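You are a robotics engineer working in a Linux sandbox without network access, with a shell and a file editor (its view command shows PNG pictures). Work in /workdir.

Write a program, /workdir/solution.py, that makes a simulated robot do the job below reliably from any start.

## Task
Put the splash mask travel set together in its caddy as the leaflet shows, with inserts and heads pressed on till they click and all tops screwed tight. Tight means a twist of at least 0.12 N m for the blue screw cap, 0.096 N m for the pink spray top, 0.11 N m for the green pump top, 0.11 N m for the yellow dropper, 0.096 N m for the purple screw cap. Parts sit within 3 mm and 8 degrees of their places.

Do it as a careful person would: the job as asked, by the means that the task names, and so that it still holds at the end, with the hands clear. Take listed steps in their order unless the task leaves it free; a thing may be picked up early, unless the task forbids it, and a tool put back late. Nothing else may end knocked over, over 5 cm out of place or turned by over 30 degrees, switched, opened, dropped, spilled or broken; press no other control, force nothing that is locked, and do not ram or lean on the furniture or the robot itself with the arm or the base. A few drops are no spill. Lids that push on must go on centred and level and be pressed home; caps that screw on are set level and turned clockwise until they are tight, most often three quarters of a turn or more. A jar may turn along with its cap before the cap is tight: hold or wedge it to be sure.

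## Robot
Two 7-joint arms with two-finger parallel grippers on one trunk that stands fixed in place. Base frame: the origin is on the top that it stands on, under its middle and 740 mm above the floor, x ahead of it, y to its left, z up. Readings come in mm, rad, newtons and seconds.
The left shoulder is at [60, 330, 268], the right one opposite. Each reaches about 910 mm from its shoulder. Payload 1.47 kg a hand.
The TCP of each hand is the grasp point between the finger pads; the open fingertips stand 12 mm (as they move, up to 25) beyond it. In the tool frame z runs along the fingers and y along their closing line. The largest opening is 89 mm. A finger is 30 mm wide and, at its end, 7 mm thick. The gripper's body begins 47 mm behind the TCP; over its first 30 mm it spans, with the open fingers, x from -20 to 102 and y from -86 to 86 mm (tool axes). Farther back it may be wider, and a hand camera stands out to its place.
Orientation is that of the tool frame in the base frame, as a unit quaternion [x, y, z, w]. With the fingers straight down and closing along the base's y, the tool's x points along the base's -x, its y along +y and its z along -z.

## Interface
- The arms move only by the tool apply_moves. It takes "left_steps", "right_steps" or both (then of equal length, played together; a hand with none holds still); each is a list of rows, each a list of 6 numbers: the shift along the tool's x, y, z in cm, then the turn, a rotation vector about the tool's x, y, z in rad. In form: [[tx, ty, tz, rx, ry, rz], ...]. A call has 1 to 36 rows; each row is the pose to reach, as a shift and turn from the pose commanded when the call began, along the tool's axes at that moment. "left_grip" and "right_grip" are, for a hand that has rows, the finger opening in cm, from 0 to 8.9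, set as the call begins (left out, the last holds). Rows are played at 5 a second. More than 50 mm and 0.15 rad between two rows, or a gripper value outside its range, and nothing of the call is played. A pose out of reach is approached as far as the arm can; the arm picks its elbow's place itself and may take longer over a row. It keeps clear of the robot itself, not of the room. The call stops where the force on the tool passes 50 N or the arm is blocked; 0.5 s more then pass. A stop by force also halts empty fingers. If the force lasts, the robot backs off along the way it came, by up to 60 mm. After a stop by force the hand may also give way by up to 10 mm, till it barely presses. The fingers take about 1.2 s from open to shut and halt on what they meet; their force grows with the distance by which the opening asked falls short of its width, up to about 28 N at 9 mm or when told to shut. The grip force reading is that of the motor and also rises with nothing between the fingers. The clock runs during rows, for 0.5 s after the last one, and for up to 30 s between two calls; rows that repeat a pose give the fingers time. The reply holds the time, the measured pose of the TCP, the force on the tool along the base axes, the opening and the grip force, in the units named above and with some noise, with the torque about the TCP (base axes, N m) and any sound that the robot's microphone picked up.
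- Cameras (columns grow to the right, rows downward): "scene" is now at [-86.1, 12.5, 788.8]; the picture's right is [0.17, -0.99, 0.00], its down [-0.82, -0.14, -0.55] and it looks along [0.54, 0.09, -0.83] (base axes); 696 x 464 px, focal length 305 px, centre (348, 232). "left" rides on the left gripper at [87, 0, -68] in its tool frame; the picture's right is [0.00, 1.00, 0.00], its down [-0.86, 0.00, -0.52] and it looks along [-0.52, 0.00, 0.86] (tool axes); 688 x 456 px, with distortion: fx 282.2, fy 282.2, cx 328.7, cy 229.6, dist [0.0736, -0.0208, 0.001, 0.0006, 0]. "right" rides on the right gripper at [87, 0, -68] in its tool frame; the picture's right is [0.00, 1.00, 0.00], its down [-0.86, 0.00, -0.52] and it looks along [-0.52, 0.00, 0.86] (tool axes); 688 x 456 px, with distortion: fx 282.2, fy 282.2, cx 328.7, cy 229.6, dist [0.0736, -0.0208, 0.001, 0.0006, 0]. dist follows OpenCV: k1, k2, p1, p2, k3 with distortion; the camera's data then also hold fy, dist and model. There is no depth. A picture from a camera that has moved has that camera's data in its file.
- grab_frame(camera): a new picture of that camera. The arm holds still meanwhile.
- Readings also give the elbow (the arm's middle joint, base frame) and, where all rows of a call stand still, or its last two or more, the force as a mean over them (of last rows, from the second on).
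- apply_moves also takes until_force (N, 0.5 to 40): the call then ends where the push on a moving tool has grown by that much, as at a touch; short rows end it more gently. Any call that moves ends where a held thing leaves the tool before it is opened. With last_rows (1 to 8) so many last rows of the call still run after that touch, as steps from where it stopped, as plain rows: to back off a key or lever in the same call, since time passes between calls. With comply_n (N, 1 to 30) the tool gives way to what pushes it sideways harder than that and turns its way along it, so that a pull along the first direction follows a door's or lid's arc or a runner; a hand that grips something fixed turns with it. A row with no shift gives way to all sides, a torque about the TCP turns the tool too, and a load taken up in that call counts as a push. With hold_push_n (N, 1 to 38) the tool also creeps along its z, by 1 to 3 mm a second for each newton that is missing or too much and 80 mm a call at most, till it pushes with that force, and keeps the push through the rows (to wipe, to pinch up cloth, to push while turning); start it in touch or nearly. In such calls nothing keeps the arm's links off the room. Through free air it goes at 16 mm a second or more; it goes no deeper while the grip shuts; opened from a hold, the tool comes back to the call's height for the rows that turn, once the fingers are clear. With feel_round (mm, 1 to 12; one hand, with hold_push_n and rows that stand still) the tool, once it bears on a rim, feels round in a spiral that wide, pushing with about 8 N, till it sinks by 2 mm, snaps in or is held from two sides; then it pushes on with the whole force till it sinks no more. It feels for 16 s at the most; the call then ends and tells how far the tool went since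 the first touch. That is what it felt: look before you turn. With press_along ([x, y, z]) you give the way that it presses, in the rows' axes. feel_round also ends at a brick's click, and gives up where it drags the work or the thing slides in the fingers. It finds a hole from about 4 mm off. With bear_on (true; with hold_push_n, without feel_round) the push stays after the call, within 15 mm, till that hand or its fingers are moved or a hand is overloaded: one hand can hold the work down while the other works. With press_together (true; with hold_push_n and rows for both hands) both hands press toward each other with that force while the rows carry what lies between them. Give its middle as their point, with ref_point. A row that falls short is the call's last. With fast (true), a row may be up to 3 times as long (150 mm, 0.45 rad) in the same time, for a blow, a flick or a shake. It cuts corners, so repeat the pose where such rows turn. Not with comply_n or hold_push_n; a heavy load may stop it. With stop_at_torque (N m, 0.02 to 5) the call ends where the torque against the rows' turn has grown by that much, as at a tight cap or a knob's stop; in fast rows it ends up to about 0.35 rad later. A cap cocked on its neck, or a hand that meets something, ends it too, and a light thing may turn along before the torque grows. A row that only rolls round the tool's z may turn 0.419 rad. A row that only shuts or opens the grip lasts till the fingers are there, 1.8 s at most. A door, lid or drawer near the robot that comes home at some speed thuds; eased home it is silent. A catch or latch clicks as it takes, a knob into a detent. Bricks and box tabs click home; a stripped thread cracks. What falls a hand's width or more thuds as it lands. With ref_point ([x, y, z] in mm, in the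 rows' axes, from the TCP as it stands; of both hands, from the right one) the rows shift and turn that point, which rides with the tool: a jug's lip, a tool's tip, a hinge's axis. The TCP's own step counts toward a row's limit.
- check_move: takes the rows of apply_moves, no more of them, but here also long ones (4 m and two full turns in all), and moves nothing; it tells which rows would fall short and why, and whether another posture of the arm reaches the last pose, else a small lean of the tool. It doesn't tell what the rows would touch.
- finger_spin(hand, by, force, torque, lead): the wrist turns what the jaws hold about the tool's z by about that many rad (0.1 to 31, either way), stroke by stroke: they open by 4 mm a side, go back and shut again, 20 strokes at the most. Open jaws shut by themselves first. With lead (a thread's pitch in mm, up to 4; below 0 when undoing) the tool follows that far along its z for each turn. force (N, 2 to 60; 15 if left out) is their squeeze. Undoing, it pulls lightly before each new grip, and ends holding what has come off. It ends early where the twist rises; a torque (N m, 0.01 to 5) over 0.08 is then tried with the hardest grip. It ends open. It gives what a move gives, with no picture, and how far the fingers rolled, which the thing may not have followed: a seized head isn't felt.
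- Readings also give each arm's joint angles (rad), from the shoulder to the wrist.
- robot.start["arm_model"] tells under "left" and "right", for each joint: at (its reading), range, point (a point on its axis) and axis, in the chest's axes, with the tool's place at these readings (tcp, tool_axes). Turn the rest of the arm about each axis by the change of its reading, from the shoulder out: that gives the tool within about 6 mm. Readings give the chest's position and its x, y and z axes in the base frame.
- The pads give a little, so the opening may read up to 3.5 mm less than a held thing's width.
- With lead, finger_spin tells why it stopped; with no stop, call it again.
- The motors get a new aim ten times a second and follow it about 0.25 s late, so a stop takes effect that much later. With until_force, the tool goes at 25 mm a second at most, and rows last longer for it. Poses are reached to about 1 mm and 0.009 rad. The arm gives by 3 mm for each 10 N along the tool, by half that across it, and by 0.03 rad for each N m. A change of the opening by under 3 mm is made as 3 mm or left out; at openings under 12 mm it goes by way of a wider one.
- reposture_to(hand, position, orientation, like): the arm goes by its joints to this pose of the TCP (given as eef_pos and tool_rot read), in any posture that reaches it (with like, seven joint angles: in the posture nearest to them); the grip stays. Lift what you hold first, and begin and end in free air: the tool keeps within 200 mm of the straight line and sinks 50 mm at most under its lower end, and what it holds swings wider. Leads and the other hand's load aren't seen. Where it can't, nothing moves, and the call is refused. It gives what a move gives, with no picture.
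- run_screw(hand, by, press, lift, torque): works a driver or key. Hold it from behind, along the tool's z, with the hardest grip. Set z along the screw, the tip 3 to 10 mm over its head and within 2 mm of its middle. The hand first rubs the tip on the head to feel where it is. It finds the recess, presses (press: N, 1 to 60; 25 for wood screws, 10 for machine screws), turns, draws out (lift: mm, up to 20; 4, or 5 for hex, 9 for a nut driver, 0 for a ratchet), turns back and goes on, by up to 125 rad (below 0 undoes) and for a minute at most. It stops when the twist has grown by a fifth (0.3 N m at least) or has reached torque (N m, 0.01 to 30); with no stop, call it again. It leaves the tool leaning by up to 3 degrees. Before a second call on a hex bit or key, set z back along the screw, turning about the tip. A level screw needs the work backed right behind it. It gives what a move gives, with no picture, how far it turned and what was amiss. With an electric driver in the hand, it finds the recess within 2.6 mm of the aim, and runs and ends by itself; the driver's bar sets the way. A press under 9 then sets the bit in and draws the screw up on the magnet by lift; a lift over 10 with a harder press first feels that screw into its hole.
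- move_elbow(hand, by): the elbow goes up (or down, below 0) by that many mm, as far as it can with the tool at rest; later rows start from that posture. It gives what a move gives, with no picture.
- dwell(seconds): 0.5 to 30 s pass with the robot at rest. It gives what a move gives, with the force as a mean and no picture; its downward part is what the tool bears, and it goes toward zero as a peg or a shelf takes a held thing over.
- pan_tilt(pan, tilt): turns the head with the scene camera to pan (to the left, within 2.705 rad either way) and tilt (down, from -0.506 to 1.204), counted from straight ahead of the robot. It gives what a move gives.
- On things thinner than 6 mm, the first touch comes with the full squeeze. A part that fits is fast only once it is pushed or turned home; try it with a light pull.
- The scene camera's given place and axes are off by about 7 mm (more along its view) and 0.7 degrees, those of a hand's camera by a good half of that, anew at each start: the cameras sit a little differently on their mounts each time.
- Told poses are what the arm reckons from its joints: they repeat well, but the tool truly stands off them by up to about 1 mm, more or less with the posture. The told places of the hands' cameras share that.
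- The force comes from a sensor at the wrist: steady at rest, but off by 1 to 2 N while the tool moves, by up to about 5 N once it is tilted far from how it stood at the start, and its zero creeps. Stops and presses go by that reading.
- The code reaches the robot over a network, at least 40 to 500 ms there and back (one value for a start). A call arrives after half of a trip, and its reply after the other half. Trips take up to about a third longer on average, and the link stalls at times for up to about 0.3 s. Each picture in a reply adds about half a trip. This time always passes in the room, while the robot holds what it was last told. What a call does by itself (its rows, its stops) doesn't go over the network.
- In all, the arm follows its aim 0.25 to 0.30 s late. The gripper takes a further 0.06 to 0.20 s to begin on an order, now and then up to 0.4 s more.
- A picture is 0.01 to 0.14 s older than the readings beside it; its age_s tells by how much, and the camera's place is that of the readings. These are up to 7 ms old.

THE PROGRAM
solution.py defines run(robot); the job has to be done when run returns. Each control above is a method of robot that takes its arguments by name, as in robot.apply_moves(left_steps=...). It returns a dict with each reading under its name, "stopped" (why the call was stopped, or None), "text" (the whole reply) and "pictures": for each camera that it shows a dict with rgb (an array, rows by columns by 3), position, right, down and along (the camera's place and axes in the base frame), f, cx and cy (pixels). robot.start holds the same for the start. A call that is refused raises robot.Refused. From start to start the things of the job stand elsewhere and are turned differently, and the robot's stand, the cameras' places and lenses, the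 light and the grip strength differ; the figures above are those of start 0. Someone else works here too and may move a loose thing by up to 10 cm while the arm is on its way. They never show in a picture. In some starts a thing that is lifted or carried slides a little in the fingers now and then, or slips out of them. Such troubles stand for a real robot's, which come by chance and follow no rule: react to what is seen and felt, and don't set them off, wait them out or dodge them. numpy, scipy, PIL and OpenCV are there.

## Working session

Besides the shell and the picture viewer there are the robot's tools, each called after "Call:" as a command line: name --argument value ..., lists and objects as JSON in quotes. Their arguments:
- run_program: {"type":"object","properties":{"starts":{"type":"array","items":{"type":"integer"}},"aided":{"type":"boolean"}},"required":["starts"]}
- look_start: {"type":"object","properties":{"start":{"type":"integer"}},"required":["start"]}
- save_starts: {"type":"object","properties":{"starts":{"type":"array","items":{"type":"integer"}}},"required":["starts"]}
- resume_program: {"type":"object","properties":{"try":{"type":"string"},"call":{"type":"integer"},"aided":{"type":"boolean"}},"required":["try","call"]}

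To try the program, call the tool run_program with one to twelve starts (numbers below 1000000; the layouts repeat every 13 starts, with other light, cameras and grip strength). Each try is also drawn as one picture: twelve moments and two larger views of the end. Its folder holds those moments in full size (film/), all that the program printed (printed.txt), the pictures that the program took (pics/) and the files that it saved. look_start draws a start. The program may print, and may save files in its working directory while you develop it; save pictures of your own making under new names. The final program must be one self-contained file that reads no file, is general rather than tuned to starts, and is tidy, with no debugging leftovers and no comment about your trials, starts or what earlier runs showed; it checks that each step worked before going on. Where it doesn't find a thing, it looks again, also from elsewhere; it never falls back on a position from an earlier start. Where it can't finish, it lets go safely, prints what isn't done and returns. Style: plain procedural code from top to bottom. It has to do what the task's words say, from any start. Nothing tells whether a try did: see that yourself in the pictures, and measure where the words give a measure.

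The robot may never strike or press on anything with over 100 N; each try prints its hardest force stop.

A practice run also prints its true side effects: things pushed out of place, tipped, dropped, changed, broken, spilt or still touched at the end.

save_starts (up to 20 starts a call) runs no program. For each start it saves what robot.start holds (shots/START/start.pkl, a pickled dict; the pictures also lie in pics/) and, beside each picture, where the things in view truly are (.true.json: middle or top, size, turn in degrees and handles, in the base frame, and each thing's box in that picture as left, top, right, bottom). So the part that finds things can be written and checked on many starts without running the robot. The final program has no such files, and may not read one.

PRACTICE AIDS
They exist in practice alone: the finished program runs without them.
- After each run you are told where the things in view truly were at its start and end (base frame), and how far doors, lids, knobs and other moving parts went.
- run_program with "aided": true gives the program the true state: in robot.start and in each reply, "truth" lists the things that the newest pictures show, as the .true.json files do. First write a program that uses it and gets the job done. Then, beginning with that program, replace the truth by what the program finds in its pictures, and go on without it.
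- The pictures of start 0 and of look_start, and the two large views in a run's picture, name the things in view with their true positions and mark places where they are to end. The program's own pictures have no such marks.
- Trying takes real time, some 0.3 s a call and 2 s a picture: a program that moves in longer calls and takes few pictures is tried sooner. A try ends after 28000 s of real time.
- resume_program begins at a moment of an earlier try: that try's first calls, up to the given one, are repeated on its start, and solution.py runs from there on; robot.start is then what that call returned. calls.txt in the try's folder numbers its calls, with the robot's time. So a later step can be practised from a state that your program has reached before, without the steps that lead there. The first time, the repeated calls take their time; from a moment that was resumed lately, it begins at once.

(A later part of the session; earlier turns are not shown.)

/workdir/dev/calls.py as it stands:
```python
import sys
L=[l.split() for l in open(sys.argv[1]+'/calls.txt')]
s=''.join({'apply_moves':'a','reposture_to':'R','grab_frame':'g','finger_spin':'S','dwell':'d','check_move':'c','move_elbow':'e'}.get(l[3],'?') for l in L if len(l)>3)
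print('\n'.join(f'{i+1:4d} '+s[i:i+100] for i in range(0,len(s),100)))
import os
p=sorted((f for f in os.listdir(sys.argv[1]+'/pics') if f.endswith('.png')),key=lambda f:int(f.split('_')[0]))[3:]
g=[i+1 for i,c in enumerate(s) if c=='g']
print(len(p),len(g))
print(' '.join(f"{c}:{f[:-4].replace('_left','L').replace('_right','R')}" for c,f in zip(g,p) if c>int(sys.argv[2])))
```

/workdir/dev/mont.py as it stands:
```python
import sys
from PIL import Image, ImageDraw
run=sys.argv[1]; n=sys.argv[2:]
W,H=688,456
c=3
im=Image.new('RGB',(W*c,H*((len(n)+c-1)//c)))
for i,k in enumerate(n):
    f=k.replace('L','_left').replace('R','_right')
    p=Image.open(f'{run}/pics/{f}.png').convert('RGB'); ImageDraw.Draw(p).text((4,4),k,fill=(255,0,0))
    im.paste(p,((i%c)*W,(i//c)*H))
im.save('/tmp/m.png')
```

View /tmp/m.png

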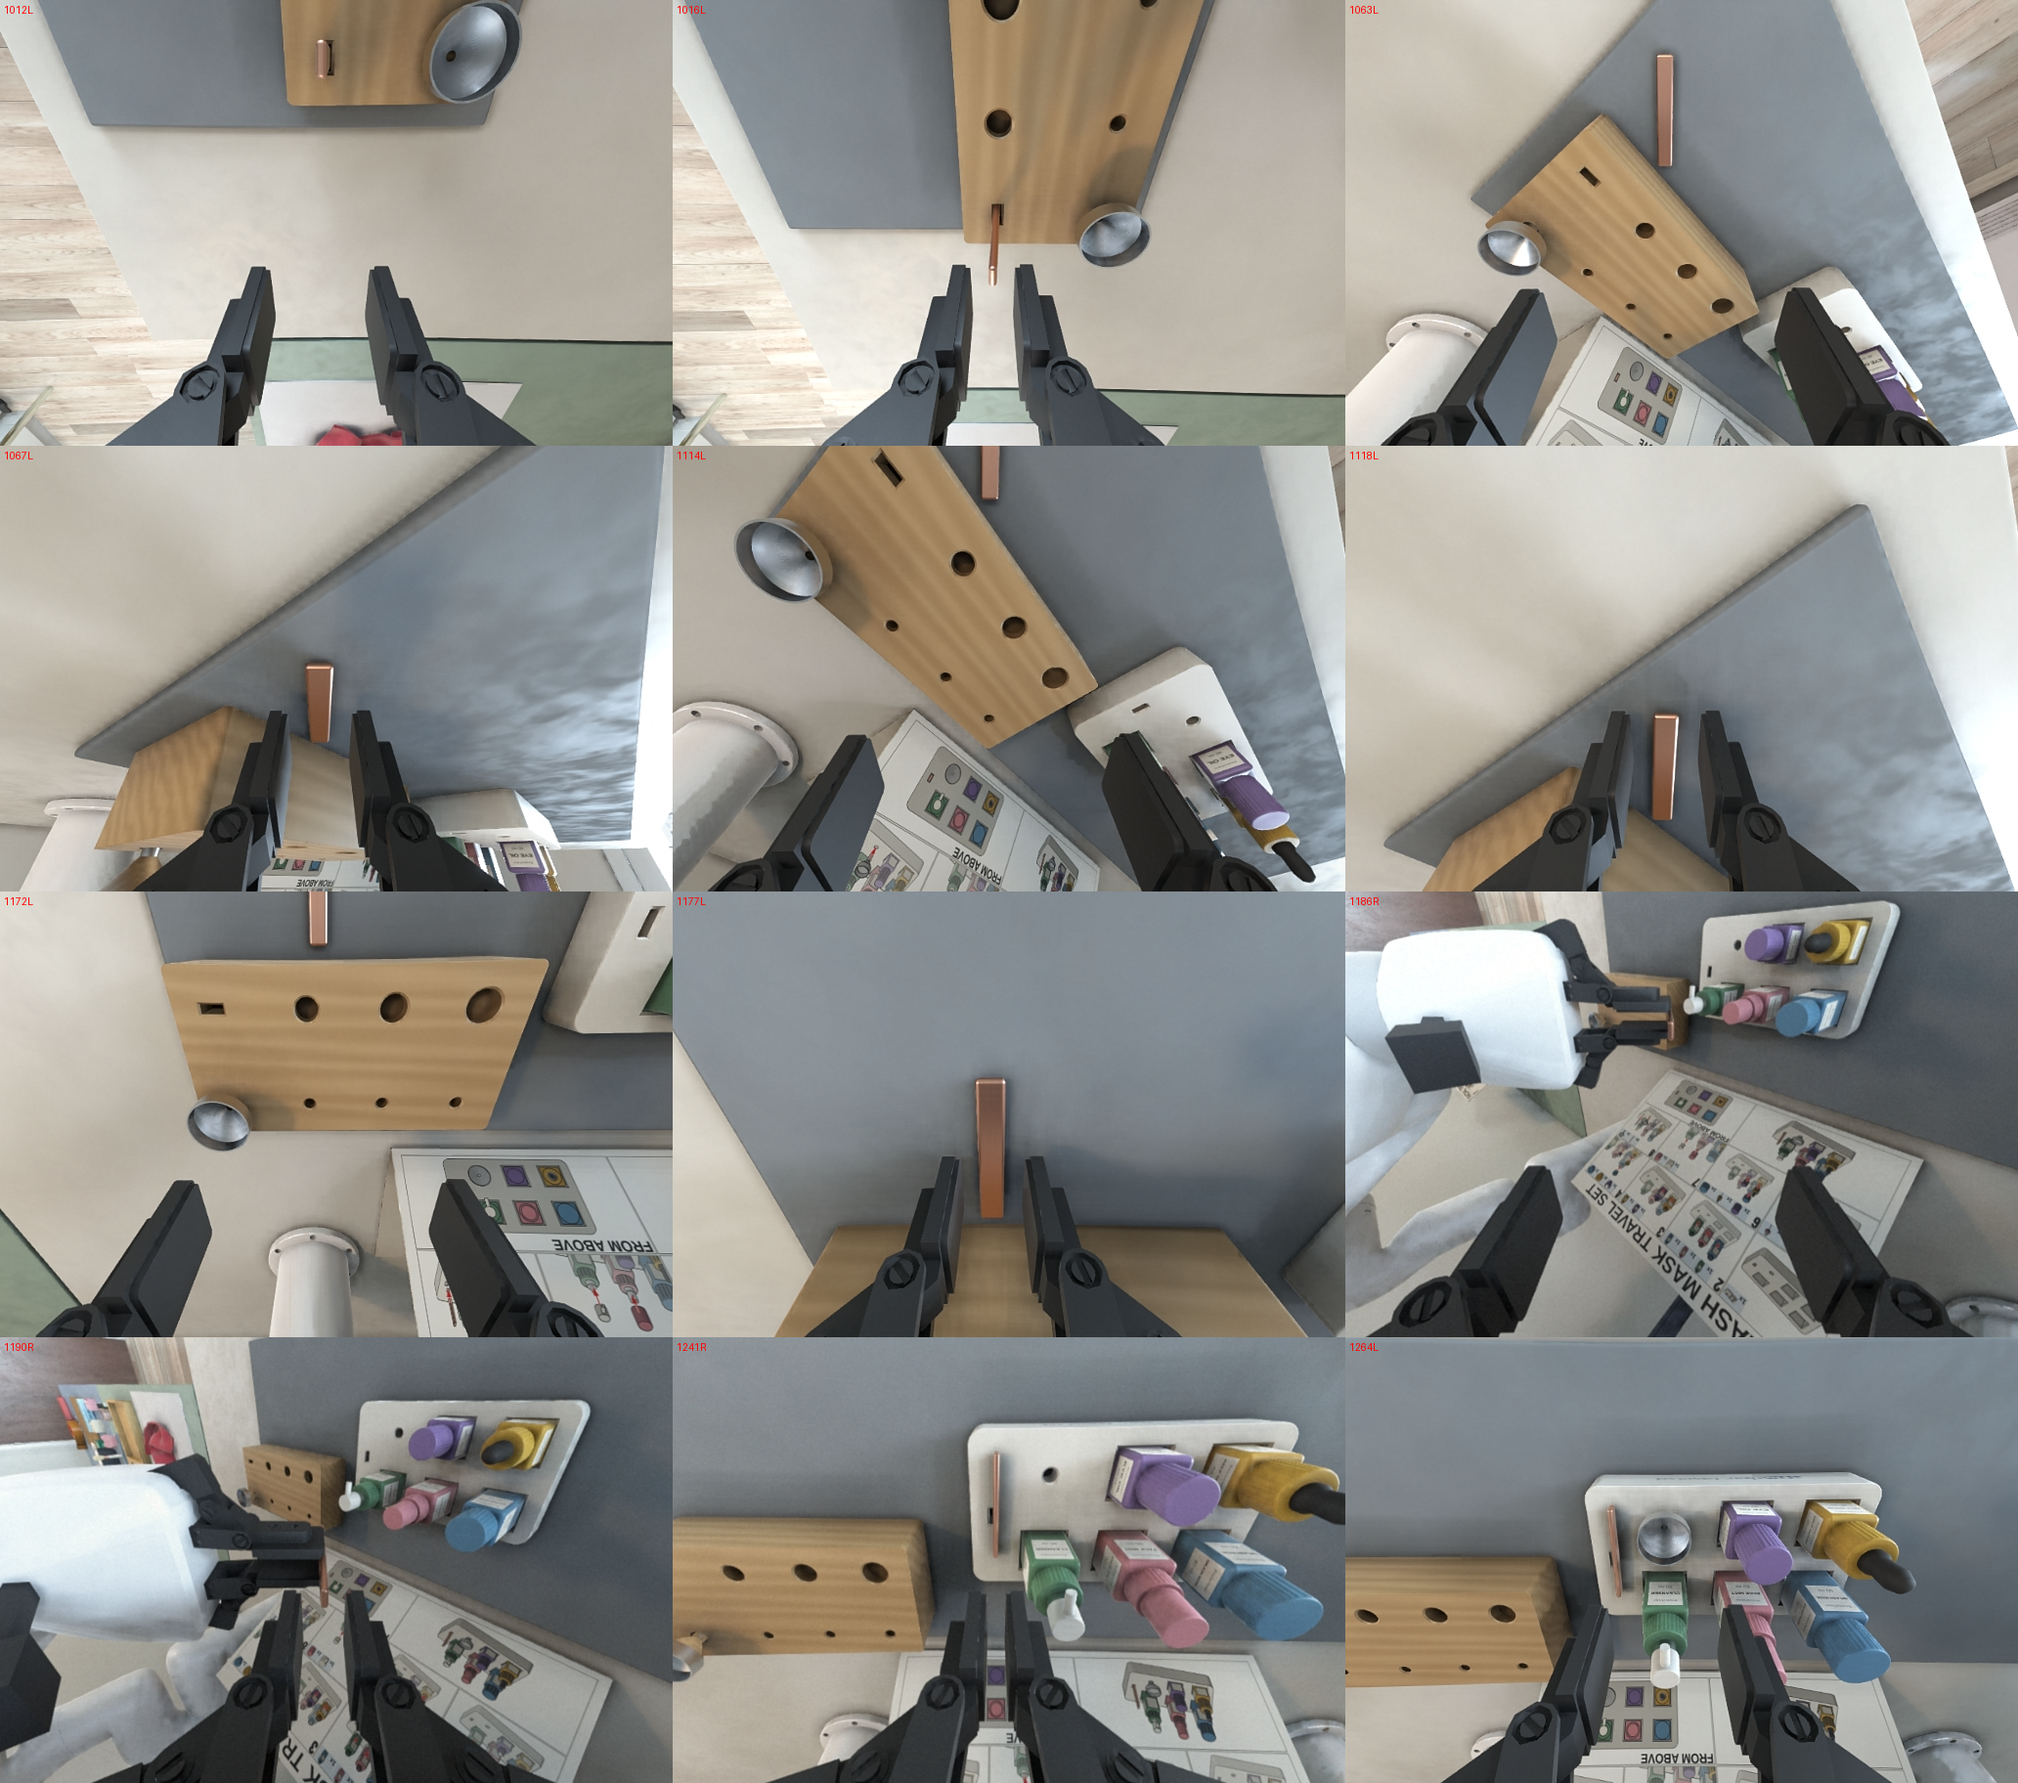

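```bash
cd /workdir; python3 dev/mont.py runs/029_start201 243L 456L 461L 515L 519L 573L 577L 635L 693L 744L 795L 808R; sed -n '209,285p' runs/029_start201/calls.txt | awk '{printf "%s:%s ",$1,$2}'
```

```text
209:303.7 210:304.6 211:306.6 212:307.8 213:309.3 214:311.7 215:316.6 216:317.5 217:320.9 218:322.3 219:323.1 220:324.0 221:325.3 222:326.4 223:327.3 224:328.1 225:329.4 226:330.6 227:331.5 228:332.3 229:333.6 230:334.8 231:335.7 232:336.5 233:337.9 234:339.0 235:339.8 236:340.6 237:342.0 238:343.2 239:344.0 240:344.8 241:346.1 242:347.2 243:348.1 244:349.0 245:350.3 246:351.6 247:352.4 248:353.2 249:354.6 250:355.8 251:356.6 252:357.4 253:358.7 254:359.9 255:360.7 256:361.6 257:362.8 258:364.0 259:364.8 260:365.6 261:367.0 262:368.1 263:369.0 264:369.8 265:371.1 266:372.3 267:373.1 268:373.9 269:375.3 270:376.4 271:377.2 272:378.2 273:379.5 274:380.6 275:381.8 276:383.6 277:387.7 278:391.9 279:392.9 280:394.2 281:395.2 282:396.2 283:397.9 284:399.5 285:401.7 
```

View /tmp/m.png

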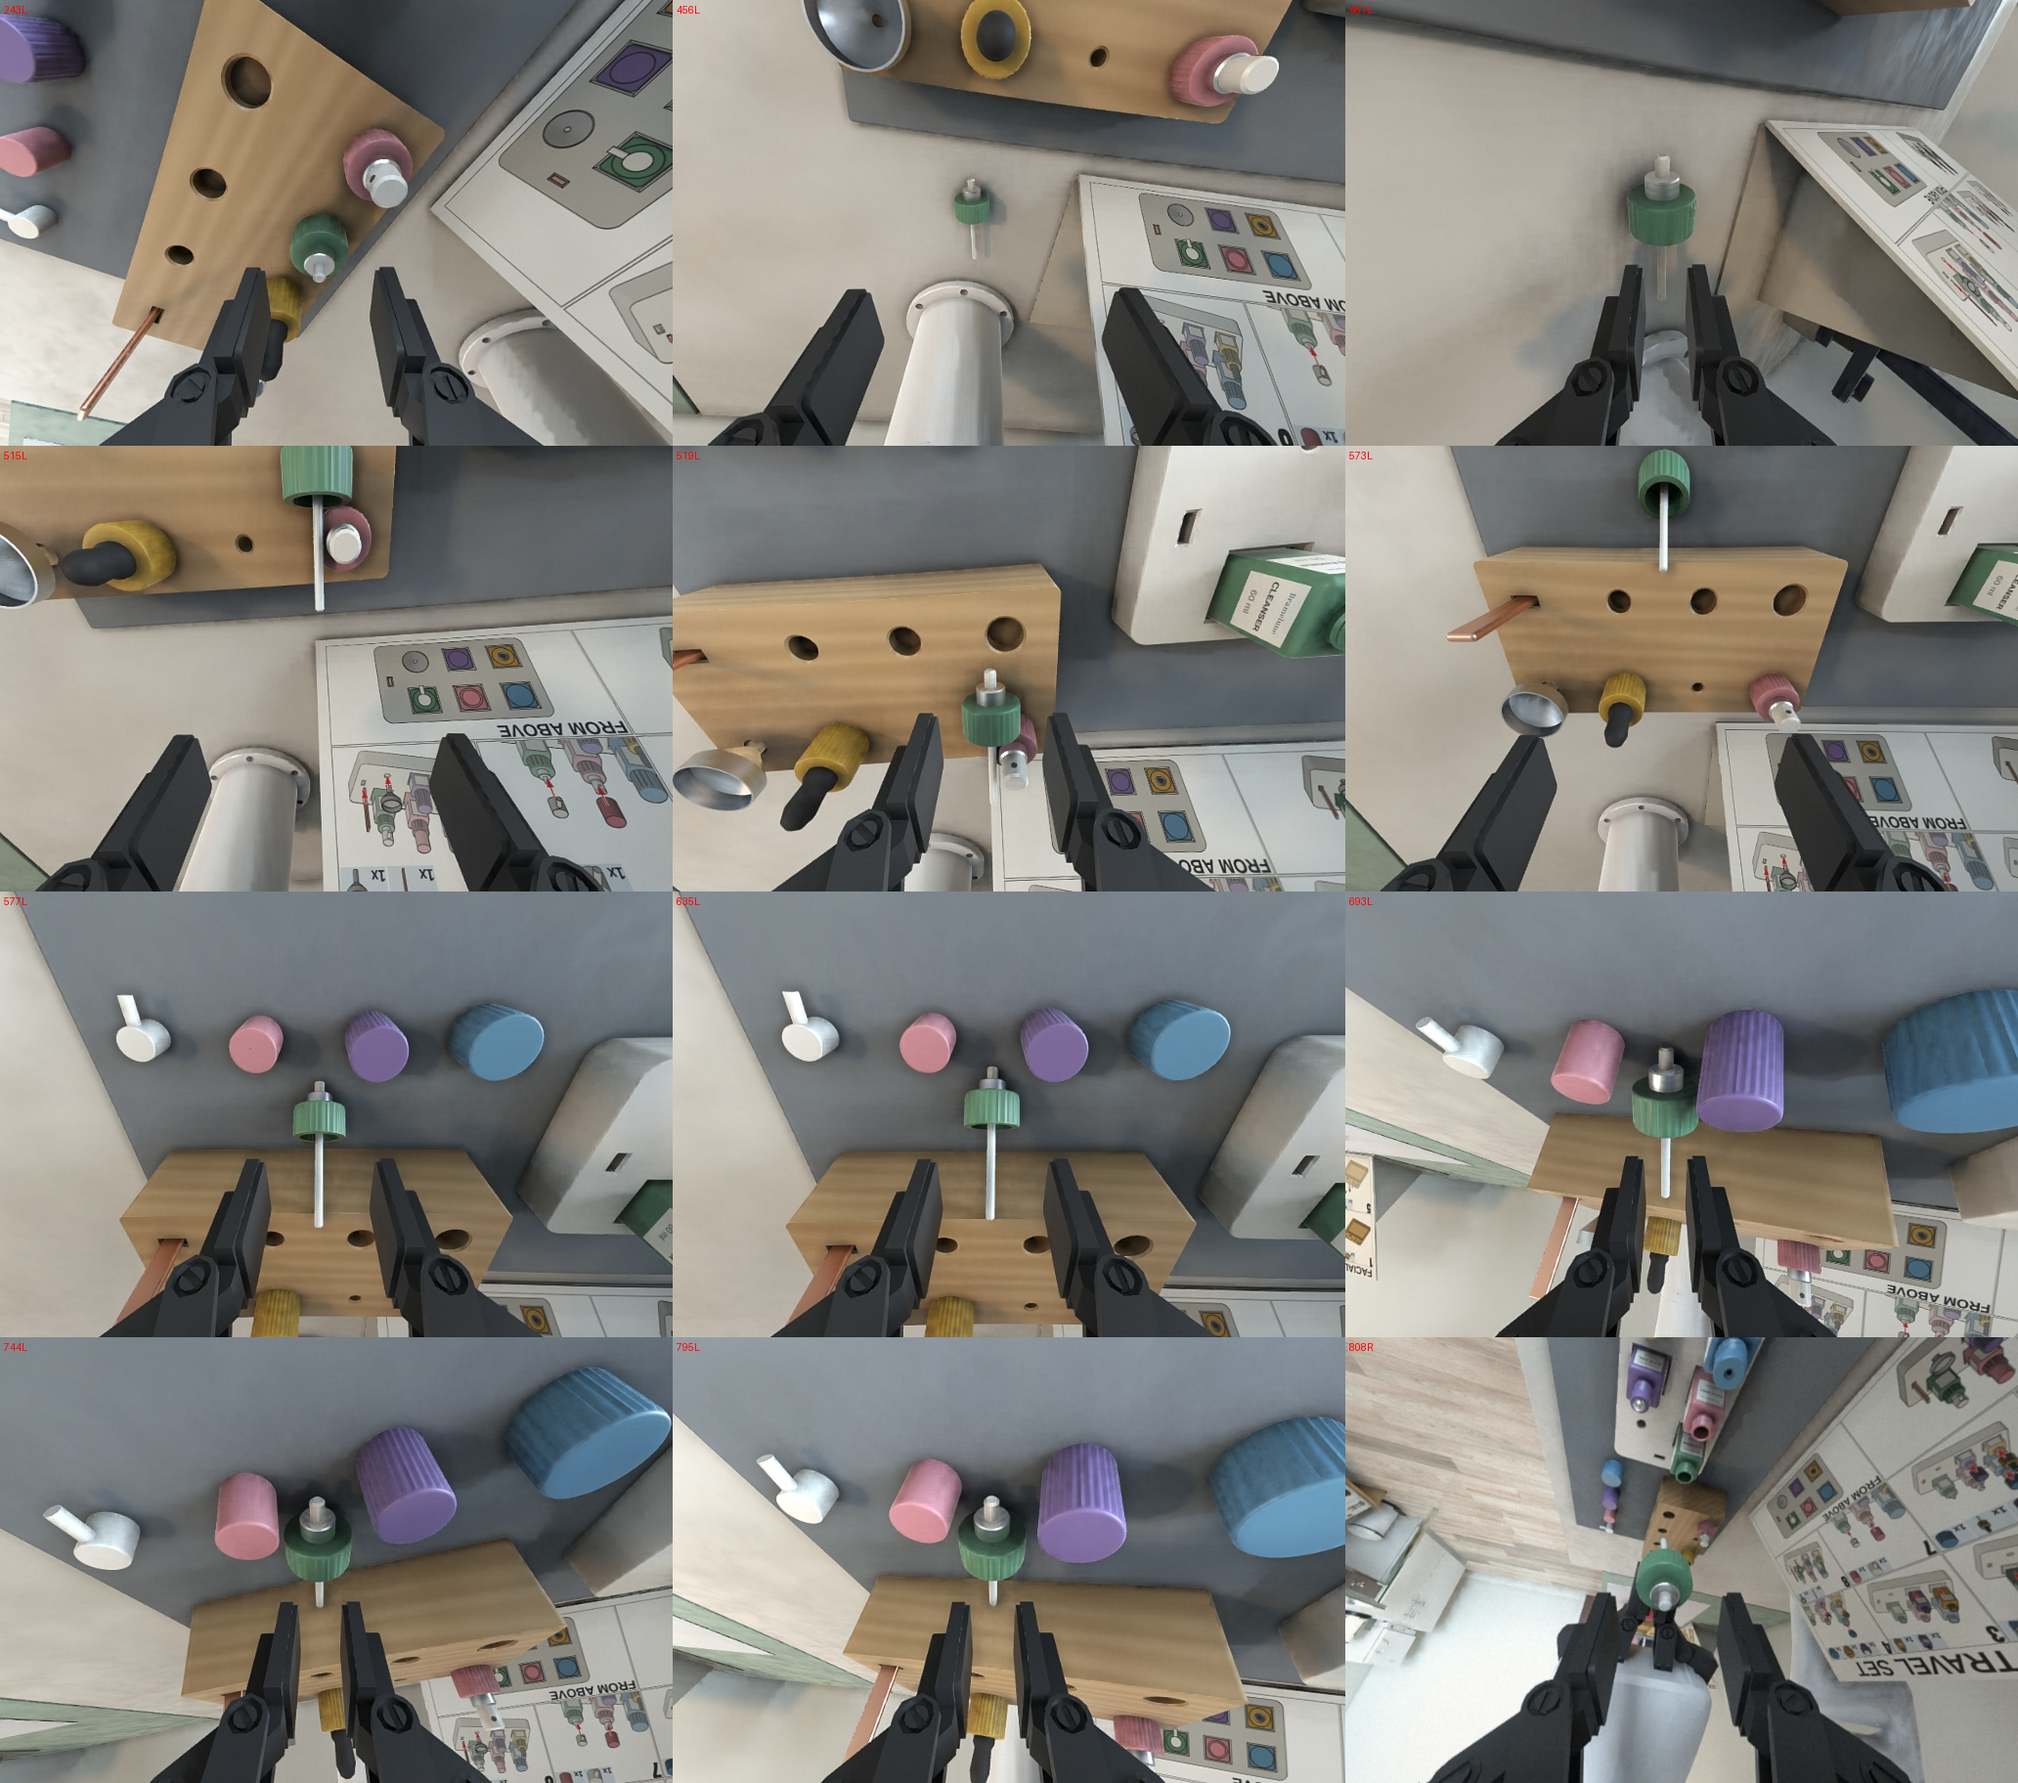

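```bash
cd /workdir; cat src/c_motion.py; cat src/z_dev.py
```

```text
# ---------------------------------------------------------------- moving the arms

SIDE, OTHER = {'left': 1, 'right': -1}, {'left': 'right', 'right': 'left'}
SHOULDER_X, SHOULDER_Y, CAMERA_AHEAD = 60.0, 330.0, 87.0
# The upper arm keeps off the leaflet and the wall behind the robot with these angles of the first two joints (rad).
SHOULDER_TURN, LEAST_TURN, MOST_SWING = 0.8, 0.55, 0.7
GIVE, BOW = 0.55, 0.18  # mm for each N of a downward push: how far the arm yields upward, and away from its shoulder
STILL = [0.0] * 6
LINK = {}  # the robot, its latest readings and what it has heard
AIM = {}   # per hand: the pose last commanded, from which the rows of a move count


def call(control, **arguments):
    reply = getattr(LINK['robot'], control)(**arguments)
    if 'left_eef_pos' in reply:
        LINK['readings'] = reply
        LINK['clicked'] |= 'snap' in reply['text']
    return reply


def read(hand, what):
    return np.array(LINK['readings'][f'{hand}_{what}'], float)


def pose(hand):
    return read(hand, 'eef_pos'), Rotation.from_quat(read(hand, 'tool_rot'))


def push_of(hand):
    return -read(hand, 'force') @ pose(hand)[1].apply(Z)


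def look(hand):
    picture = call('grab_frame', camera=hand)['pictures'][hand]
    return make_view(picture, hand, *pose(hand), float(read(hand, 'opening')))


def down(yaw):
    """Fingers straight down; at yaw 0 the camera is on the robot's side, at 180 on the far side."""
    return turn(Z * yaw) * turn(Y * 180)


def yaw_of(attitude):
    x, y, _ = attitude.apply(X)
    return np.degrees(np.arctan2(y, x))


def wrap(angle, period=360):
    return (angle + period / 2) % period - period / 2


def bearing(hand, position):
    """The inward turn of the arm about its shoulder, in rad."""
    return np.arctan2(SHOULDER_Y - SIDE[hand] * position[1], position[0] - SHOULDER_X)


def wrist_angle(hand, position, tool):
    return wrap(bearing(hand, position) + SIDE[hand] * np.radians(yaw_of(tool)), 2 * np.pi)


def pose_at(hand, angles):
    """The TCP's pose at these joint angles."""
    model = LINK['robot'].start['arm_model'][hand]
    tcp, tool = np.array(model['tcp']), Rotation.from_matrix(np.transpose(model['tool_axes']))
    for angle, at, point, axis in list(zip(angles, model['at'], model['point'], model['axis']))[::-1]:
        joint = Rotation.from_rotvec(np.multiply(axis, angle - at))
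        tcp, tool = point + joint.apply(tcp - point), joint * tool
    return tcp + LINK['readings']['chest position'], tool


def posture(hand, position, tool):
    """Joint angles that reach a pose with the upper arm clear; None if there are none."""
    def misfit(angles):
        tcp, attitude = pose_at(hand, angles)
        return np.r_[tcp - position, 200 * (attitude * tool.inv()).as_rotvec(), 10 * (angles[0] - shoulder), angles[1]]

    shoulder = max(SHOULDER_TURN, bearing(hand, position) + 0.4)
    low, high = np.transpose(LINK['robot'].start['arm_model'][hand]['range']) + [[0.1], [-0.1]]
    low[0], high[0], high[1], low[5] = LEAST_TURN, np.pi / 2, MOST_SWING, 0.0
    for roll in (wrist_angle(hand, position, tool), 0.0, -2.2, 2.2):
        guess = np.clip([shoulder, -0.3, bearing(hand, position) - shoulder, 2.2, 0, 1.2, roll], low + 0.1, high - 0.1)
        fit = least_squares(misfit, guess, bounds=(low, high), max_nfev=30)
        if np.linalg.norm(fit.fun[:6]) < 2:
            return fit.x
    return None


def play(hand, rows, opening=None, **options):
    """Play rows on one hand and keep track of its commanded pose."""
    if opening is not None:
        options[f'{hand}_grip'] = min(opening, 89.0) / 10
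    rows = np.array(rows, float)
    reply = call('apply_moves', **{f'{hand}_steps': rows.tolist()}, **options)
    position, tool = AIM[hand]
    position, tool = position + tool.apply(10 * rows[-1, :3]), tool * Rotation.from_rotvec(rows[-1, 3:])
    if reply['stopped'] or 'hold_push_n' in options:
        give = 0.0 if reply['stopped'] else GIVE * push_of(hand)
        position += tool.apply(Z) * ((pose(hand)[0] - position) @ tool.apply(Z) + give)
    AIM[hand] = pose(hand) if 'measured one' in (reply['stopped'] or '') else (position, tool)
    return reply


def set_opening(hand, opening):
    play(hand, [STILL], opening)


def move(hand, position, tool=None, step=40.0, **options):
    """Go to a pose on a straight line."""
    here, now = AIM[hand]
    shift = now.inv().apply(np.asarray(position, float) - here)
    twist = np.zeros(3) if tool is None else (now.inv() * tool).as_rotvec()
    count = int(np.clip(np.ceil(max(np.linalg.norm(shift) / step, np.linalg.norm(twist) / 0.13)), 1, 36))
    return play(hand, np.outer(np.arange(1, count + 1) / count, np.r_[shift / 10, twist]), **options)


def advance(hand, position):
    """Go along the fingers to a position, or until something is touched twice over. Gives the way that is left."""
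    for _ in range(2):
        if not move(hand, position, step=5, until_force=8)['stopped']:
            break
    return (position - pose(hand)[0]) @ AIM[hand][1].apply(Z)


def back_off(hand, distance):
    position, tool = AIM[hand]
    move(hand, position - tool.apply(Z) * distance)


def above(position, tool, height):
    """The point at that height from which the fingers point at a position."""
    return position + tool.apply(Z) * (height - position[2]) / tool.apply(Z)[2]


def rise(hand, height):
    here, _ = AIM[hand]
    if here[2] < height - 1:
        move(hand, [here[0], here[1], height])


def swing(hand, position, tool, angles, splits=2):
    """Go to a pose by the joints; in two halves, if the robot finds no way. Tells whether the hand got there."""
    try:
        stopped = call('reposture_to', hand=hand, position=position.tolist(), orientation=tool.as_quat().tolist(),
                       like=angles.tolist())['stopped']
    except LINK['robot'].Refused:
        halfway = (read(hand, 'joint angles') + angles) / 2
        middle, turned = pose_at(hand, halfway)
        return (splits > 0 and swing(hand, np.r_[middle[:2], max(middle[2], 280)], turned, halfway, splits - 1)
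                and swing(hand, position, tool, angles, splits - 1))
    AIM[hand] = pose(hand) if stopped else (position, tool)
    return not stopped


def travel(hand, position, tool):
    """Go to a pose through free air. Tells whether the hand got there."""
    angles = posture(hand, position, tool)
    rise(hand, min(position[2], 240.0))
    return angles is not None and swing(hand, np.array(position, float), tool, angles)


def carry(hand, position, tool):
    """Take a held part across on a straight line, and only then turn the hand. Tells whether it got there."""
    if move(hand, position)['stopped']:
        return False
    if (tool * AIM[hand][1].inv()).magnitude() < 0.3:
        return not move(hand, position, tool)['stopped']
    return travel(hand, position, tool)


def park(hand):
    spot = np.array([400.0, SIDE[hand] * 400.0, 280.0])
    if np.linalg.norm(AIM[hand][0] - spot) > 10:
        travel(hand, spot, down(180))


def unload(hand):
    """Take back the give of the arm, so that it does not spring forward once the fingers open."""
    if push_of(hand) > 3:
        back_off(hand, 0.9 * GIVE * push_of(hand))


def press(hand, push):
    """Push straight down with that force, then ease off."""
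    position, tool = AIM[hand]
    inward = [SHOULDER_X, SIDE[hand] * SHOULDER_Y, position[2]] - position
    shift = tool.inv().apply(inward) * BOW * push / np.linalg.norm(inward)
    play(hand, np.outer([0.4, 0.8, 1, 1, 1, 1], np.r_[shift / 10, 0, 0, 0]), hold_push_n=push)
    move(hand, np.r_[position[:2], pose(hand)[0][2]], step=4)
# ================================================================ development only
import time as _time, traceback as _tb, warnings as _w; _w.filterwarnings('ignore', message='Gimbal')
np.set_printoptions(precision=2, suppress=True, linewidth=200)
_L = open('log.txt', 'w'); _S = dict(n=0, T={}, held=None, off=None, hand=None, ev=[])
_NAMES = {'green bottle':'green travel bottle','pink bottle':'pink travel bottle','blue bottle':'blue travel bottle','purple bottle':'purple travel bottle','yellow bottle':'yellow travel bottle',
 'yellow wiper':'yellow dropper wiper','blue reducer':'blue flow reducer','pink hood':'pink spray hood','spatula':'cream spatula','funnel':'small funnel'}
def _log(*a): print(*a, file=_L, flush=True)
def _ev(*a): _log('EV', *a)
def _see(r):
    last = LINK['readings']
    for t in r.get('truth', []):
        n = t['name']; c = np.array(t['centre']); o = _S['T'].get(n)
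        if n == _S['held']:
            h = _S['hand']; R = Rotation.from_quat(last[h+'_tool_rot']); off = R.inv().apply(c-np.array(last[h+'_eef_pos']))
            if _S['off'] is None: _log('   held', n, off, 'tilt', t['tilt'], 'yaw', t['yaw'])
            if _S['off'] is not None and (np.linalg.norm((off-_S['off'][0])*[.6,.6,1]) > 3.2 or abs(t['tilt']-_S['off'][1]) > 5):
                _ev('SLID', _S['n'], last['time'], n, _S['off'], '->', off, 'tilt', t['tilt'], 'at', c, 'op', last[h+'_opening']); _S['off'] = None
            if _S['off'] is None: _S['off'] = (off, t['tilt'])
        elif o is not None and (np.linalg.norm(c-o['centre']) > 4.5 or abs(t['tilt']-o['tilt']) > 3):
            _ev('MOVED', _S['n'], last['time'], n, o['centre'], '->', c, 'yaw', t['yaw'], 'tilt', t['tilt'], 'L', last['left_eef_pos'], 'R', last['right_eef_pos'])
        _S['T'][n] = t
_call = call
def call(control, **a):
    try: r = _call(control, **a)
    except Exception as e: _ev('REFUSED', control, a, e); raise
    _S['n'] += 1
    if 'left_eef_pos' in r:
        h = a.get('hand') or ('left' if 'left_steps' in a else 'right')
        opt = {k: v for k, v in a.items() if k not in ('left_steps', 'right_steps', 'hand', 'like', 'orientation', 'position')}
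        ex = [l[-75:] for l in r['text'].split('\n') if not l.startswith(('time','left_','right_','chest','head','truth')) and 'joints allow' not in l and 'stops so far' not in l]
        R = Rotation.from_quat(r[h+'_tool_rot'])
        _log(_S['n'], r['time'], control[:4], h[0], r[h+'_eef_pos'], 'yaw%.1f' % (yaw_of(R)-180), 'F', r[h+'_force'], 'Tz', r[h+'_torque'][2], 'op', r[h+'_opening'], 'j1 %.2f' % r[h+'_joint angles'][0], 'ex %.0f' % r[h+'_elbow'][0], opt or '', ex or '')
        if control == 'reposture_to': _log('      J', h, r[h+'_joint angles'])
        if a.get(h+'_grip') == 0 and _S.get('cur'): _S.update(held=_NAMES.get(_S['cur'], _S['cur']), hand=h)
    else: _log(_S['n'], 'PIC', a)
    _see(r)
    if 'left_eef_pos' in r and (a.get(h+'_grip', 0) > 0 or 'left the tool' in r['text']): _S.update(held=None, off=None)
    return r
def _wrap(fn, show):
    f = globals()[fn]
    def g(*a, **k):
        t = _time.process_time(); r = f(*a, **k); _log('  >', fn, show(a, r), 'cpu%.1f' % (_time.process_time()-t)); return r
    globals()[fn] = g
def _tr(): 
    t = _S['T'].get(_NAMES.get(_S.get('cur'), _S.get('cur'))); return (t['centre'], t['yaw'], t['tilt']) if t else ''
_rv = lambda R: None if R is None else R.as_rotvec(degrees=True)
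_wrap('find_caddy', lambda a, r: r)
_wrap('fit_caddy', lambda a, r: (r, MOUNT[a[0][0]['hand']]))
_wrap('search', lambda a, r: (a[1]['colour'], a[1]['width'], round(r[0], 2), r[1], _rv(r[2])))
_wrap('locate', lambda a, r: (r, _mid(a[1], *WHERE[a[1]]), _rv(WHERE[a[1]][1]), 'true', _tr()))
_g = lambda g: g and (g[0], g[1].as_euler('ZYZ', degrees=True).round(), round(g[2], 1), g[3])
_wrap('choose_grip', lambda a, r: r and (_g(r), 'lean %.0f' % (180-tilt_of(grip_pose(a[1], r)[1])), 'room %.1f' % clearance(np.vstack([obstacles(a[1]), LEAFLET]), *grip_pose(a[1], r), r[2]+6)))
_wrap('choose_take', lambda a, r: _g(r))
_wrap('close_on', lambda a, r: _g(r))
_wrap('hand_over', lambda a, r: (r[0], r[1].use == 'fit'))
_wrap('put_down', lambda a, r: '')
_tv = travel
def travel(*a):
    r = _tv(*a)
    if not r: _ev('NOTRAVEL', a[0], a[1], _rv(a[2]))
    return r
_wrap('look_again', lambda a, r: (r, WHERE.get(a[0]) and (WHERE[a[0]][0], round(tilt_of(WHERE[a[0]][1])))))
_wrap('candidates', lambda a, r: r[:4].tolist() if len(a[2]) > 1 else '')
def _mid(n, pl, at):
    P = surface(PARTS[n]); return pl + at.apply((P.min(0)+P.max(0))/2)
_wrap('fit_any_way', lambda a, r: (round(r[0], 2), _mid(_S['cur'], r[1], r[2]), 'tilt %.0f' % tilt_of(r[2]), 'axis', r[2].apply(Z), 'true', _tr()))
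_wrap('lower', lambda a, r: r)
_wrap('advance', lambda a, r: round(r, 1))
_wrap('pick', lambda a, r: (a[1], r is not None))
_wrap('fit_part', lambda a, r: (a[1], r))
_pl = play
def play(hand, *a, **k):
    r = _pl(hand, *a, **k); e = pose(hand)[0]-AIM[hand][0]
    if np.abs(e).max() > 0.9: _log('      off aim', e)
    return r
_bm = best_match
def best_match(views, *a):
    r = _bm(views, *a)
    if len(views) == 1: _log('  > match', round(r[0], 2), r[1], _rv(r[2]))
    return r
_dp = do_part
def do_part(name):
    _S['cur'] = name; _log('=====', name); return _dp(name)
_run = run
def run(robot):
    LINK['readings'] = robot.start; _see(robot.start)
    try: _run(robot)
    except Exception: _log(_tb.format_exc()); print(_tb.format_exc()[-600:])
```

```bash
cd /workdir; grep -H "EV SLID" runs/01[38]*/log.txt | cut -c1-230 | head -40; cat dev/x_inject.py; python3 dev/calls.py runs/029_start207 10000
```

```text
runs/013_start13/log.txt:EV SLID 47 82.9 green travel bottle (array([-0.4 ,  0.53, 32.  ]), 1) -> [-0.1  -0.16 35.5 ] tilt 0 at [ 503. -219.  181.] op 34.0
runs/013_start13/log.txt:EV SLID 68 111.7 pink travel bottle (array([ 0.26, -0.26, 31.8 ]), 1) -> [ 0.54 -0.17 36.1 ] tilt 0 at [413.  27.  85.] op 34.0
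runs/013_start13/log.txt:EV SLID 151 211.7 yellow travel bottle (array([ 0.72,  0.  , 21.2 ]), 0) -> [ 0.2  -0.34 18.4 ] tilt 0 at [474. -34.  49.] op 34.0
runs/013_start13/log.txt:EV SLID 188 258.2 yellow dropper wiper (array([ 0.2, -0.6, 26.3]), 6) -> [ 0.35 -0.45 25.8 ] tilt 2 at [476. -36.  82.] op 20.5
runs/013_start13/log.txt:EV SLID 208 281.9 blue flow reducer (array([ 0.15, -0.45, 25.8 ]), 4) -> [-0.2  -1.25 24.3 ] tilt 0 at [412. -34. 108.] op 31.3
runs/013_start13/log.txt:EV SLID 432 625.7 small funnel (array([ 1.28,  0.1 , 38.7 ]), 1) -> [-0.58  0.78 39.2 ] tilt 0 at [474.  88.  45.] op 46.4
runs/013_start14/log.txt:EV SLID 86 150.3 blue travel bottle (array([-0.63,  0.  , 34.4 ]), 0) -> [-0.95  0.35 38.6 ] tilt 0 at [ 411. -135.  184.] op 34.0
runs/013_start14/log.txt:EV SLID 143 229.1 purple ball insert (array([ 0.53, -0.18, 23.  ]), 4) -> [ 2.61 -0.4  23.31] tilt 4 at [474. -74. 153.] op 18.0
runs/013_start14/log.txt:EV SLID 144 230.9 purple ball insert (array([ 2.61, -0.4 , 23.31]), 4) -> [ 0.75  0.15 23.  ] tilt 4 at [473. -74. 100.] op 18.0
runs/013_start14/log.txt:EV SLID 148 236.7 purple ball insert (array([ 0.75,  0.15, 23.  ]), 4) -> [ 2.66 -0.46 21.01] tilt 0 at [475. -73.  85.] op 25.8
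runs/013_start14/log.txt:EV SLID 165 260.5 yellow dropper wiper (array([ 1.15, -0.2 , 26.3 ]), 1) -> [ 1.11 -0.74 24.01] tilt 1 at [ 475. -136.   82.] op 20.1
runs/013_start14/log.txt:EV SLID 212 342.9 green pump top (array([ 1.1 ,  0.59, 34.6 ]), 0) -> [-0.91  0.3  34.5 ] tilt 0 at [412. -11.  83.] op 29.9
runs/013_start14/log.txt:EV SLID 235 384.7 pink spray top (array([ 1.33,  0.06, 32.39]), 0) -> [-1.59  0.82 32.8 ] tilt 0 at [412. -73.  86.] op 36.0
runs/013_start14/log.txt:EV SLID 264 437.6 purple screw cap (array([ 1. , -0.6, 21.6]), 1) -> [-1.43  0.87 21.9 ] tilt 0 at [474. -73.  87.] op 34.7
runs/013_start14/log.txt:EV SLID 321 544.0 blue screw cap (array([ 1.94, -0.26, 19.7 ]), 0) -> [-0.21  0.6  19.3 ] tilt 0 at [ 411. -135.  110.] op 40.5
runs/013_start14/log.txt:EV SLID 390 649.0 cream spatula (array([ 1.09,  0.11, 45.2 ]), 0) -> [ 1.63  1.89 44.5 ] tilt 3 at [443.  29.  60.] op 11.9
runs/013_start15/log.txt:EV SLID 167 273.2 yellow dropper wiper (array([-1.2 , -0.14, 26.9 ]), 0) -> [-0.56 -1.3  25.3 ] tilt 0 at [474. -34.  82.] op 28.1
runs/013_start15/log.txt:EV SLID 213 353.8 green pump top (array([-0.6 ,  0.83, 33.2 ]), 1) -> [-1.32 -1.25 32.88] tilt 0 at [412.  90.  84.] op 29.9
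runs/013_start15/log.txt:EV SLID 233 386.4 pink spray top (array([-0.74, -0.1 , 31.7 ]), 0) -> [ 0.03  1.74 31.5 ] tilt 0 at [414.  27. 186.] op 28.1
runs/013_start15/log.txt:EV SLID 241 401.6 pink spray top (array([ 0.03,  1.74, 31.5 ]), 0) -> [-0.58 -0.68 31.9 ] tilt 0 at [413.  27.  87.] op 28.1
runs/013_start15/log.txt:EV SLID 248 418.7 pink spray top (array([-0.25,  0.78, 31.4 ]), 0) -> [-1.23 -0.99 30.99] tilt 0 at [412.  28.  86.] op 28.1
runs/013_start15/log.txt:EV SLID 266 450.2 purple screw cap (array([-1.05, -1.3 , 22.1 ]), 0) -> [-0.88  0.76 22.4 ] tilt 1 at [475.  26. 163.] op 26.9
runs/013_start15/log.txt:EV SLID 271 459.2 purple screw cap (array([-0.88,  0.76, 22.4 ]), 1) -> [-0.92 -1.4  22.2 ] tilt 0 at [475.  27.  88.] op 26.9
runs/013_start15/log.txt:EV SLID 273 463.8 purple screw cap (array([-0.92, -1.4 , 22.2 ]), 0) -> [-1.27  0.86 22.49] tilt 1 at [475.  27.  87.] op 26.9
runs/013_start15/log.txt:EV SLID 278 475.6 purple screw cap (array([ 0.37,  0.98, 22.7 ]), 0) -> [ 0.44 -1.22 22.5 ] tilt 0 at [475.  27.  86.] op 26.9
runs/013_start15/log.txt:EV SLID 280 479.6 purple screw cap (array([ 0.44, -1.22, 22.5 ]), 0) -> [-0.7   0.27 23.  ] tilt 0 at [474.  27.  85.] op 26.9
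runs/013_start15/log.txt:EV SLID 297 507.1 yellow dropper (array([-0.41, -0.64, 25.6 ]), 0) -> [ 0.82  0.87 25.2 ] tilt 0 at [475. -35. 192.] op 28.8
runs/013_start15/log.txt:EV SLID 300 515.9 yellow dropper (array([ 0.82,  0.87, 25.2 ]), 0) -> [-0.15 -1.07 24.9 ] tilt 0 at [475. -36.  81.] op 28.8
runs/013_start15/log.txt:EV SLID 301 519.4 yellow dropper (array([-0.15, -1.07, 24.9 ]), 0) -> [-1.19  0.79 26.1 ] tilt 0 at [475. -36.  79.] op 28.8
runs/013_start15/log.txt:EV SLID 307 531.7 yellow dropper (array([ 1.02,  1.4 , 24.8 ]), 0) -> [ 0.7  -1.41 24.99] tilt 0 at [475. -35.  79.] op 28.8
runs/013_start15/log.txt:EV SLID 336 585.2 blue screw cap (array([ 0.24,  1.24, 19.4 ]), 0) -> [ 0.3  -1.15 19.6 ] tilt 0 at [413. -35. 109.] op 32.0
runs/013_start15/log.txt:EV SLID 381 651.4 pink spray hood (array([-1.2, -0.5, 19.1]), 1) -> [-0.33 -0.1  17.2 ] tilt 0 at [412.  27. 120.] op 31.3
runs/013_start15/log.txt:EV SLID 393 672.3 cream spatula (array([ 0.24,  0.45, 44.5 ]), 0) -> [ 1.7  -1.08 44.3 ] tilt 0 at [445. 131. 191.] op 3.9
runs/013_start15/log.txt:EV SLID 403 685.5 cream spatula (array([ 1.7 , -1.08, 44.3 ]), 0) -> [-0.6  -0.69 44.4 ] tilt 1 at [443. 132.  60.] op 12.0
runs/013_start16/log.txt:EV SLID 85 127.7 blue travel bottle (array([ 0.2 ,  0.24, 34.3 ]), 0) -> [-0.1   0.45 38.5 ] tilt 0 at [412. -36. 184.] op 33.8
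runs/013_start16/log.txt:EV SLID 146 204.3 purple ball insert (array([-0.35, -0.2 , 22.6 ]), 5) -> [-0.03 -0.26 22.  ] tilt 2 at [474.  28.  85.] op 17.9
runs/013_start16/log.txt:EV SLID 164 226.7 yellow dropper wiper (array([ 1.  , -0.35, 27.1 ]), 1) -> [ 0.07 -0.33 22.3 ] tilt 1 at [475. -36.  82.] op 20.1
runs/013_start16/log.txt:EV SLID 166 228.8 yellow dropper wiper (array([ 0.07, -0.33, 22.3 ]), 1) -> [ 0.44  0.18 20.4 ] tilt 0 at [474. -34.  82.] op 28.5
runs/013_start16/log.txt:EV SLID 182 248.0 blue flow reducer (array([ 0.4, -0.3, 25.6]), 3) -> [ 0.6 -0.8 24.7] tilt 0 at [413. -35. 108.] op 23.2
runs/013_start16/log.txt:EV SLID 184 249.9 blue flow reducer (array([ 0.6, -0.8, 24.7]), 0) -> [ 0.85  0.95 23.4 ] tilt 0 at [412. -35. 108.] op 31.2
# development only: lets go of parts in mid carry, or sets them down elsewhere, to exercise the recovery
_R = dict(done=set(), miss={}); _P = dict(bottle=0.2, other=0.3)
def _rng():
    if 'rng' not in _R: _R['rng'] = np.random.default_rng(int(abs(CADDY['left'][0])*1e5) % 100000)
    return _R['rng']
_carry = carry
def carry(hand, position, tool):
    name, rng = _S['cur'], _rng()
    if name in _R['done']: return _carry(hand, position, tool)
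    _R['done'].add(name)
    if rng.random() > _P['bottle' if 'bottle' in name else 'other']: return _carry(hand, position, tool)
    rise(hand, position[2]); a = AIM[hand][0].copy(); b = np.array(position); n = np.linalg.norm(b-a); d = (b-a)/n
    s = rng.uniform(0, n-60); move(hand, a+d*s)
    move(hand, a+d*min(s+rng.choice([20, 80]), n), opening=PARTS[name]['width']+12)
    call('dwell', seconds=1.5); _pl(hand, [STILL], 0); _S.update(held=None, off=None)
    _log('EV DROP', name, 'at', (a+d*s).round()); return True
def _shift(name):
    rng = _rng(); hand = nearer_hand(WHERE[name][0]); park(OTHER[hand]); _S['cur'] = name; _R['done'].add(name)
    if 'head' in name: DETOUR['move'] = -50
    grip = pick(hand, name); DETOUR['move'] = 14
    if not grip: return
    old = WHERE[name]; O = np.vstack([obstacles(name), LEAFLET]); best = None
    for _ in range(400):
        v = rng.uniform(45, 100)*np.exp(2j*np.pi*rng.random()); pl = old[0]+[v.real, v.imag, 0]
        WHERE[name] = pl, turn(Z*rng.uniform(-25, 25))*old[1]
        P = pl+WHERE[name][1].apply(surface(PARTS[name])); gap = np.linalg.norm(P[:, None, :2]-O[O[:, 2] < 120][:, :2], axis=2).min()
        inside = over_caddy(CADDY[hand], pl) or (305 < pl[0] < 440 and 145 < pl[1]-CADDY[hand][1] < 378)
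        if 315 < pl[0] < 570 and abs(pl[1]-CADDY[hand][1]) < 365 and not inside and gap > 8 and clearance(O, *grip_pose(name, grip), grip.width+8) > 1.5:
            if best is None or (gap < best[0] and rng.random() < .02): best = gap, WHERE[name]
    WHERE[name] = best[1] if best else old
    put_down(hand, name, *grip_pose(name, grip)); _log('EV DROP shift', name, WHERE[name][0], 'gap', best and best[0]); WHERE[name] = old
_dp2 = do_part; _BAD = []
def do_part(name):
    c = {'white pump head': 'green'}.get(name, PARTS[name]['colour'])
    if any(PARTS[b]['colour'] == c and ('bottle' in b or PARTS[name]['how'] == 'press') for b in _BAD):
        _BAD.append(name); return True
    if PARTS[name]['rest'] == MAT_TOP and name in WHERE and _rng().random() < (.7 if 'head' in name else .25): _shift(name); _log('=====', name)
    ok = _dp2(name)
    t = _S['T'].get(_NAMES.get(name, name)); _log('EV RESULT', name, ok, t and (t['centre'], t['tilt']))
    if not ok: _BAD.append(name); print('failed', name)
    return True
   1 aRaRRgRgRgRRgRgRgRRgRgRgRgaRRgRgRgRgaRRgRaagaaaaaaaaaaagRagRaagaaaaaaaaaaaagRagRaagaaaaaaaaaaaagRagR
 101 aagaaaaaaaaaaagRagRaagaaaaaaaaaaaagaRRgRaagaaaaaRaaaaaaaaaaRagRaagaaaaaaaaaaaaaRagRaagaaaaaaaaaaaaaR
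 201 agRaagaaaaaRaaaaaaaaaaaaaaaaaaaaaaaaaaaaaaaaaaaaaaaaaaaaaaaaaaaaaaaaaaaaaRaaaaaRaaRgRgRgRRgRgRgRRgRg
 301 RgRRgRgRgRRgRgRgRgRgRaRaaRgRgRgRRgRgRgRRgRgRgRRgRgRgRRgRgRgRgRgRaRaaRgRgRgRRgRgRgRRgRgRgRRgRgRgRRgRg
 401 RgRgRgRaaaaaRaaRgRgRgRRgRgRgRRgRgRgRRgRgRgRRgRgRgRgRgRaagaaaaaRRgaaagaaaaaRRaRaaaaaaaaaaaaaaaaaaaRRa
 501 gRaagaaaaaRaaaaaaaaaaaaaaaaRagRaagaaaaaRaaaaaaaaaaaaaaaaaaaaaRagRaagaaaaaRaaaaaaaaaaaaaaaaaaaRagRaag
 601 aaaaaRaaaaaaaaaaaaaaaaaaaRagRaagaaaaaaaaaaaaRagRaagaaaaaaaaaaaaRagRaagaaaaaRaaaaaagRagRaagaaaaaaaaaa
 701 aagaR
126 126
```

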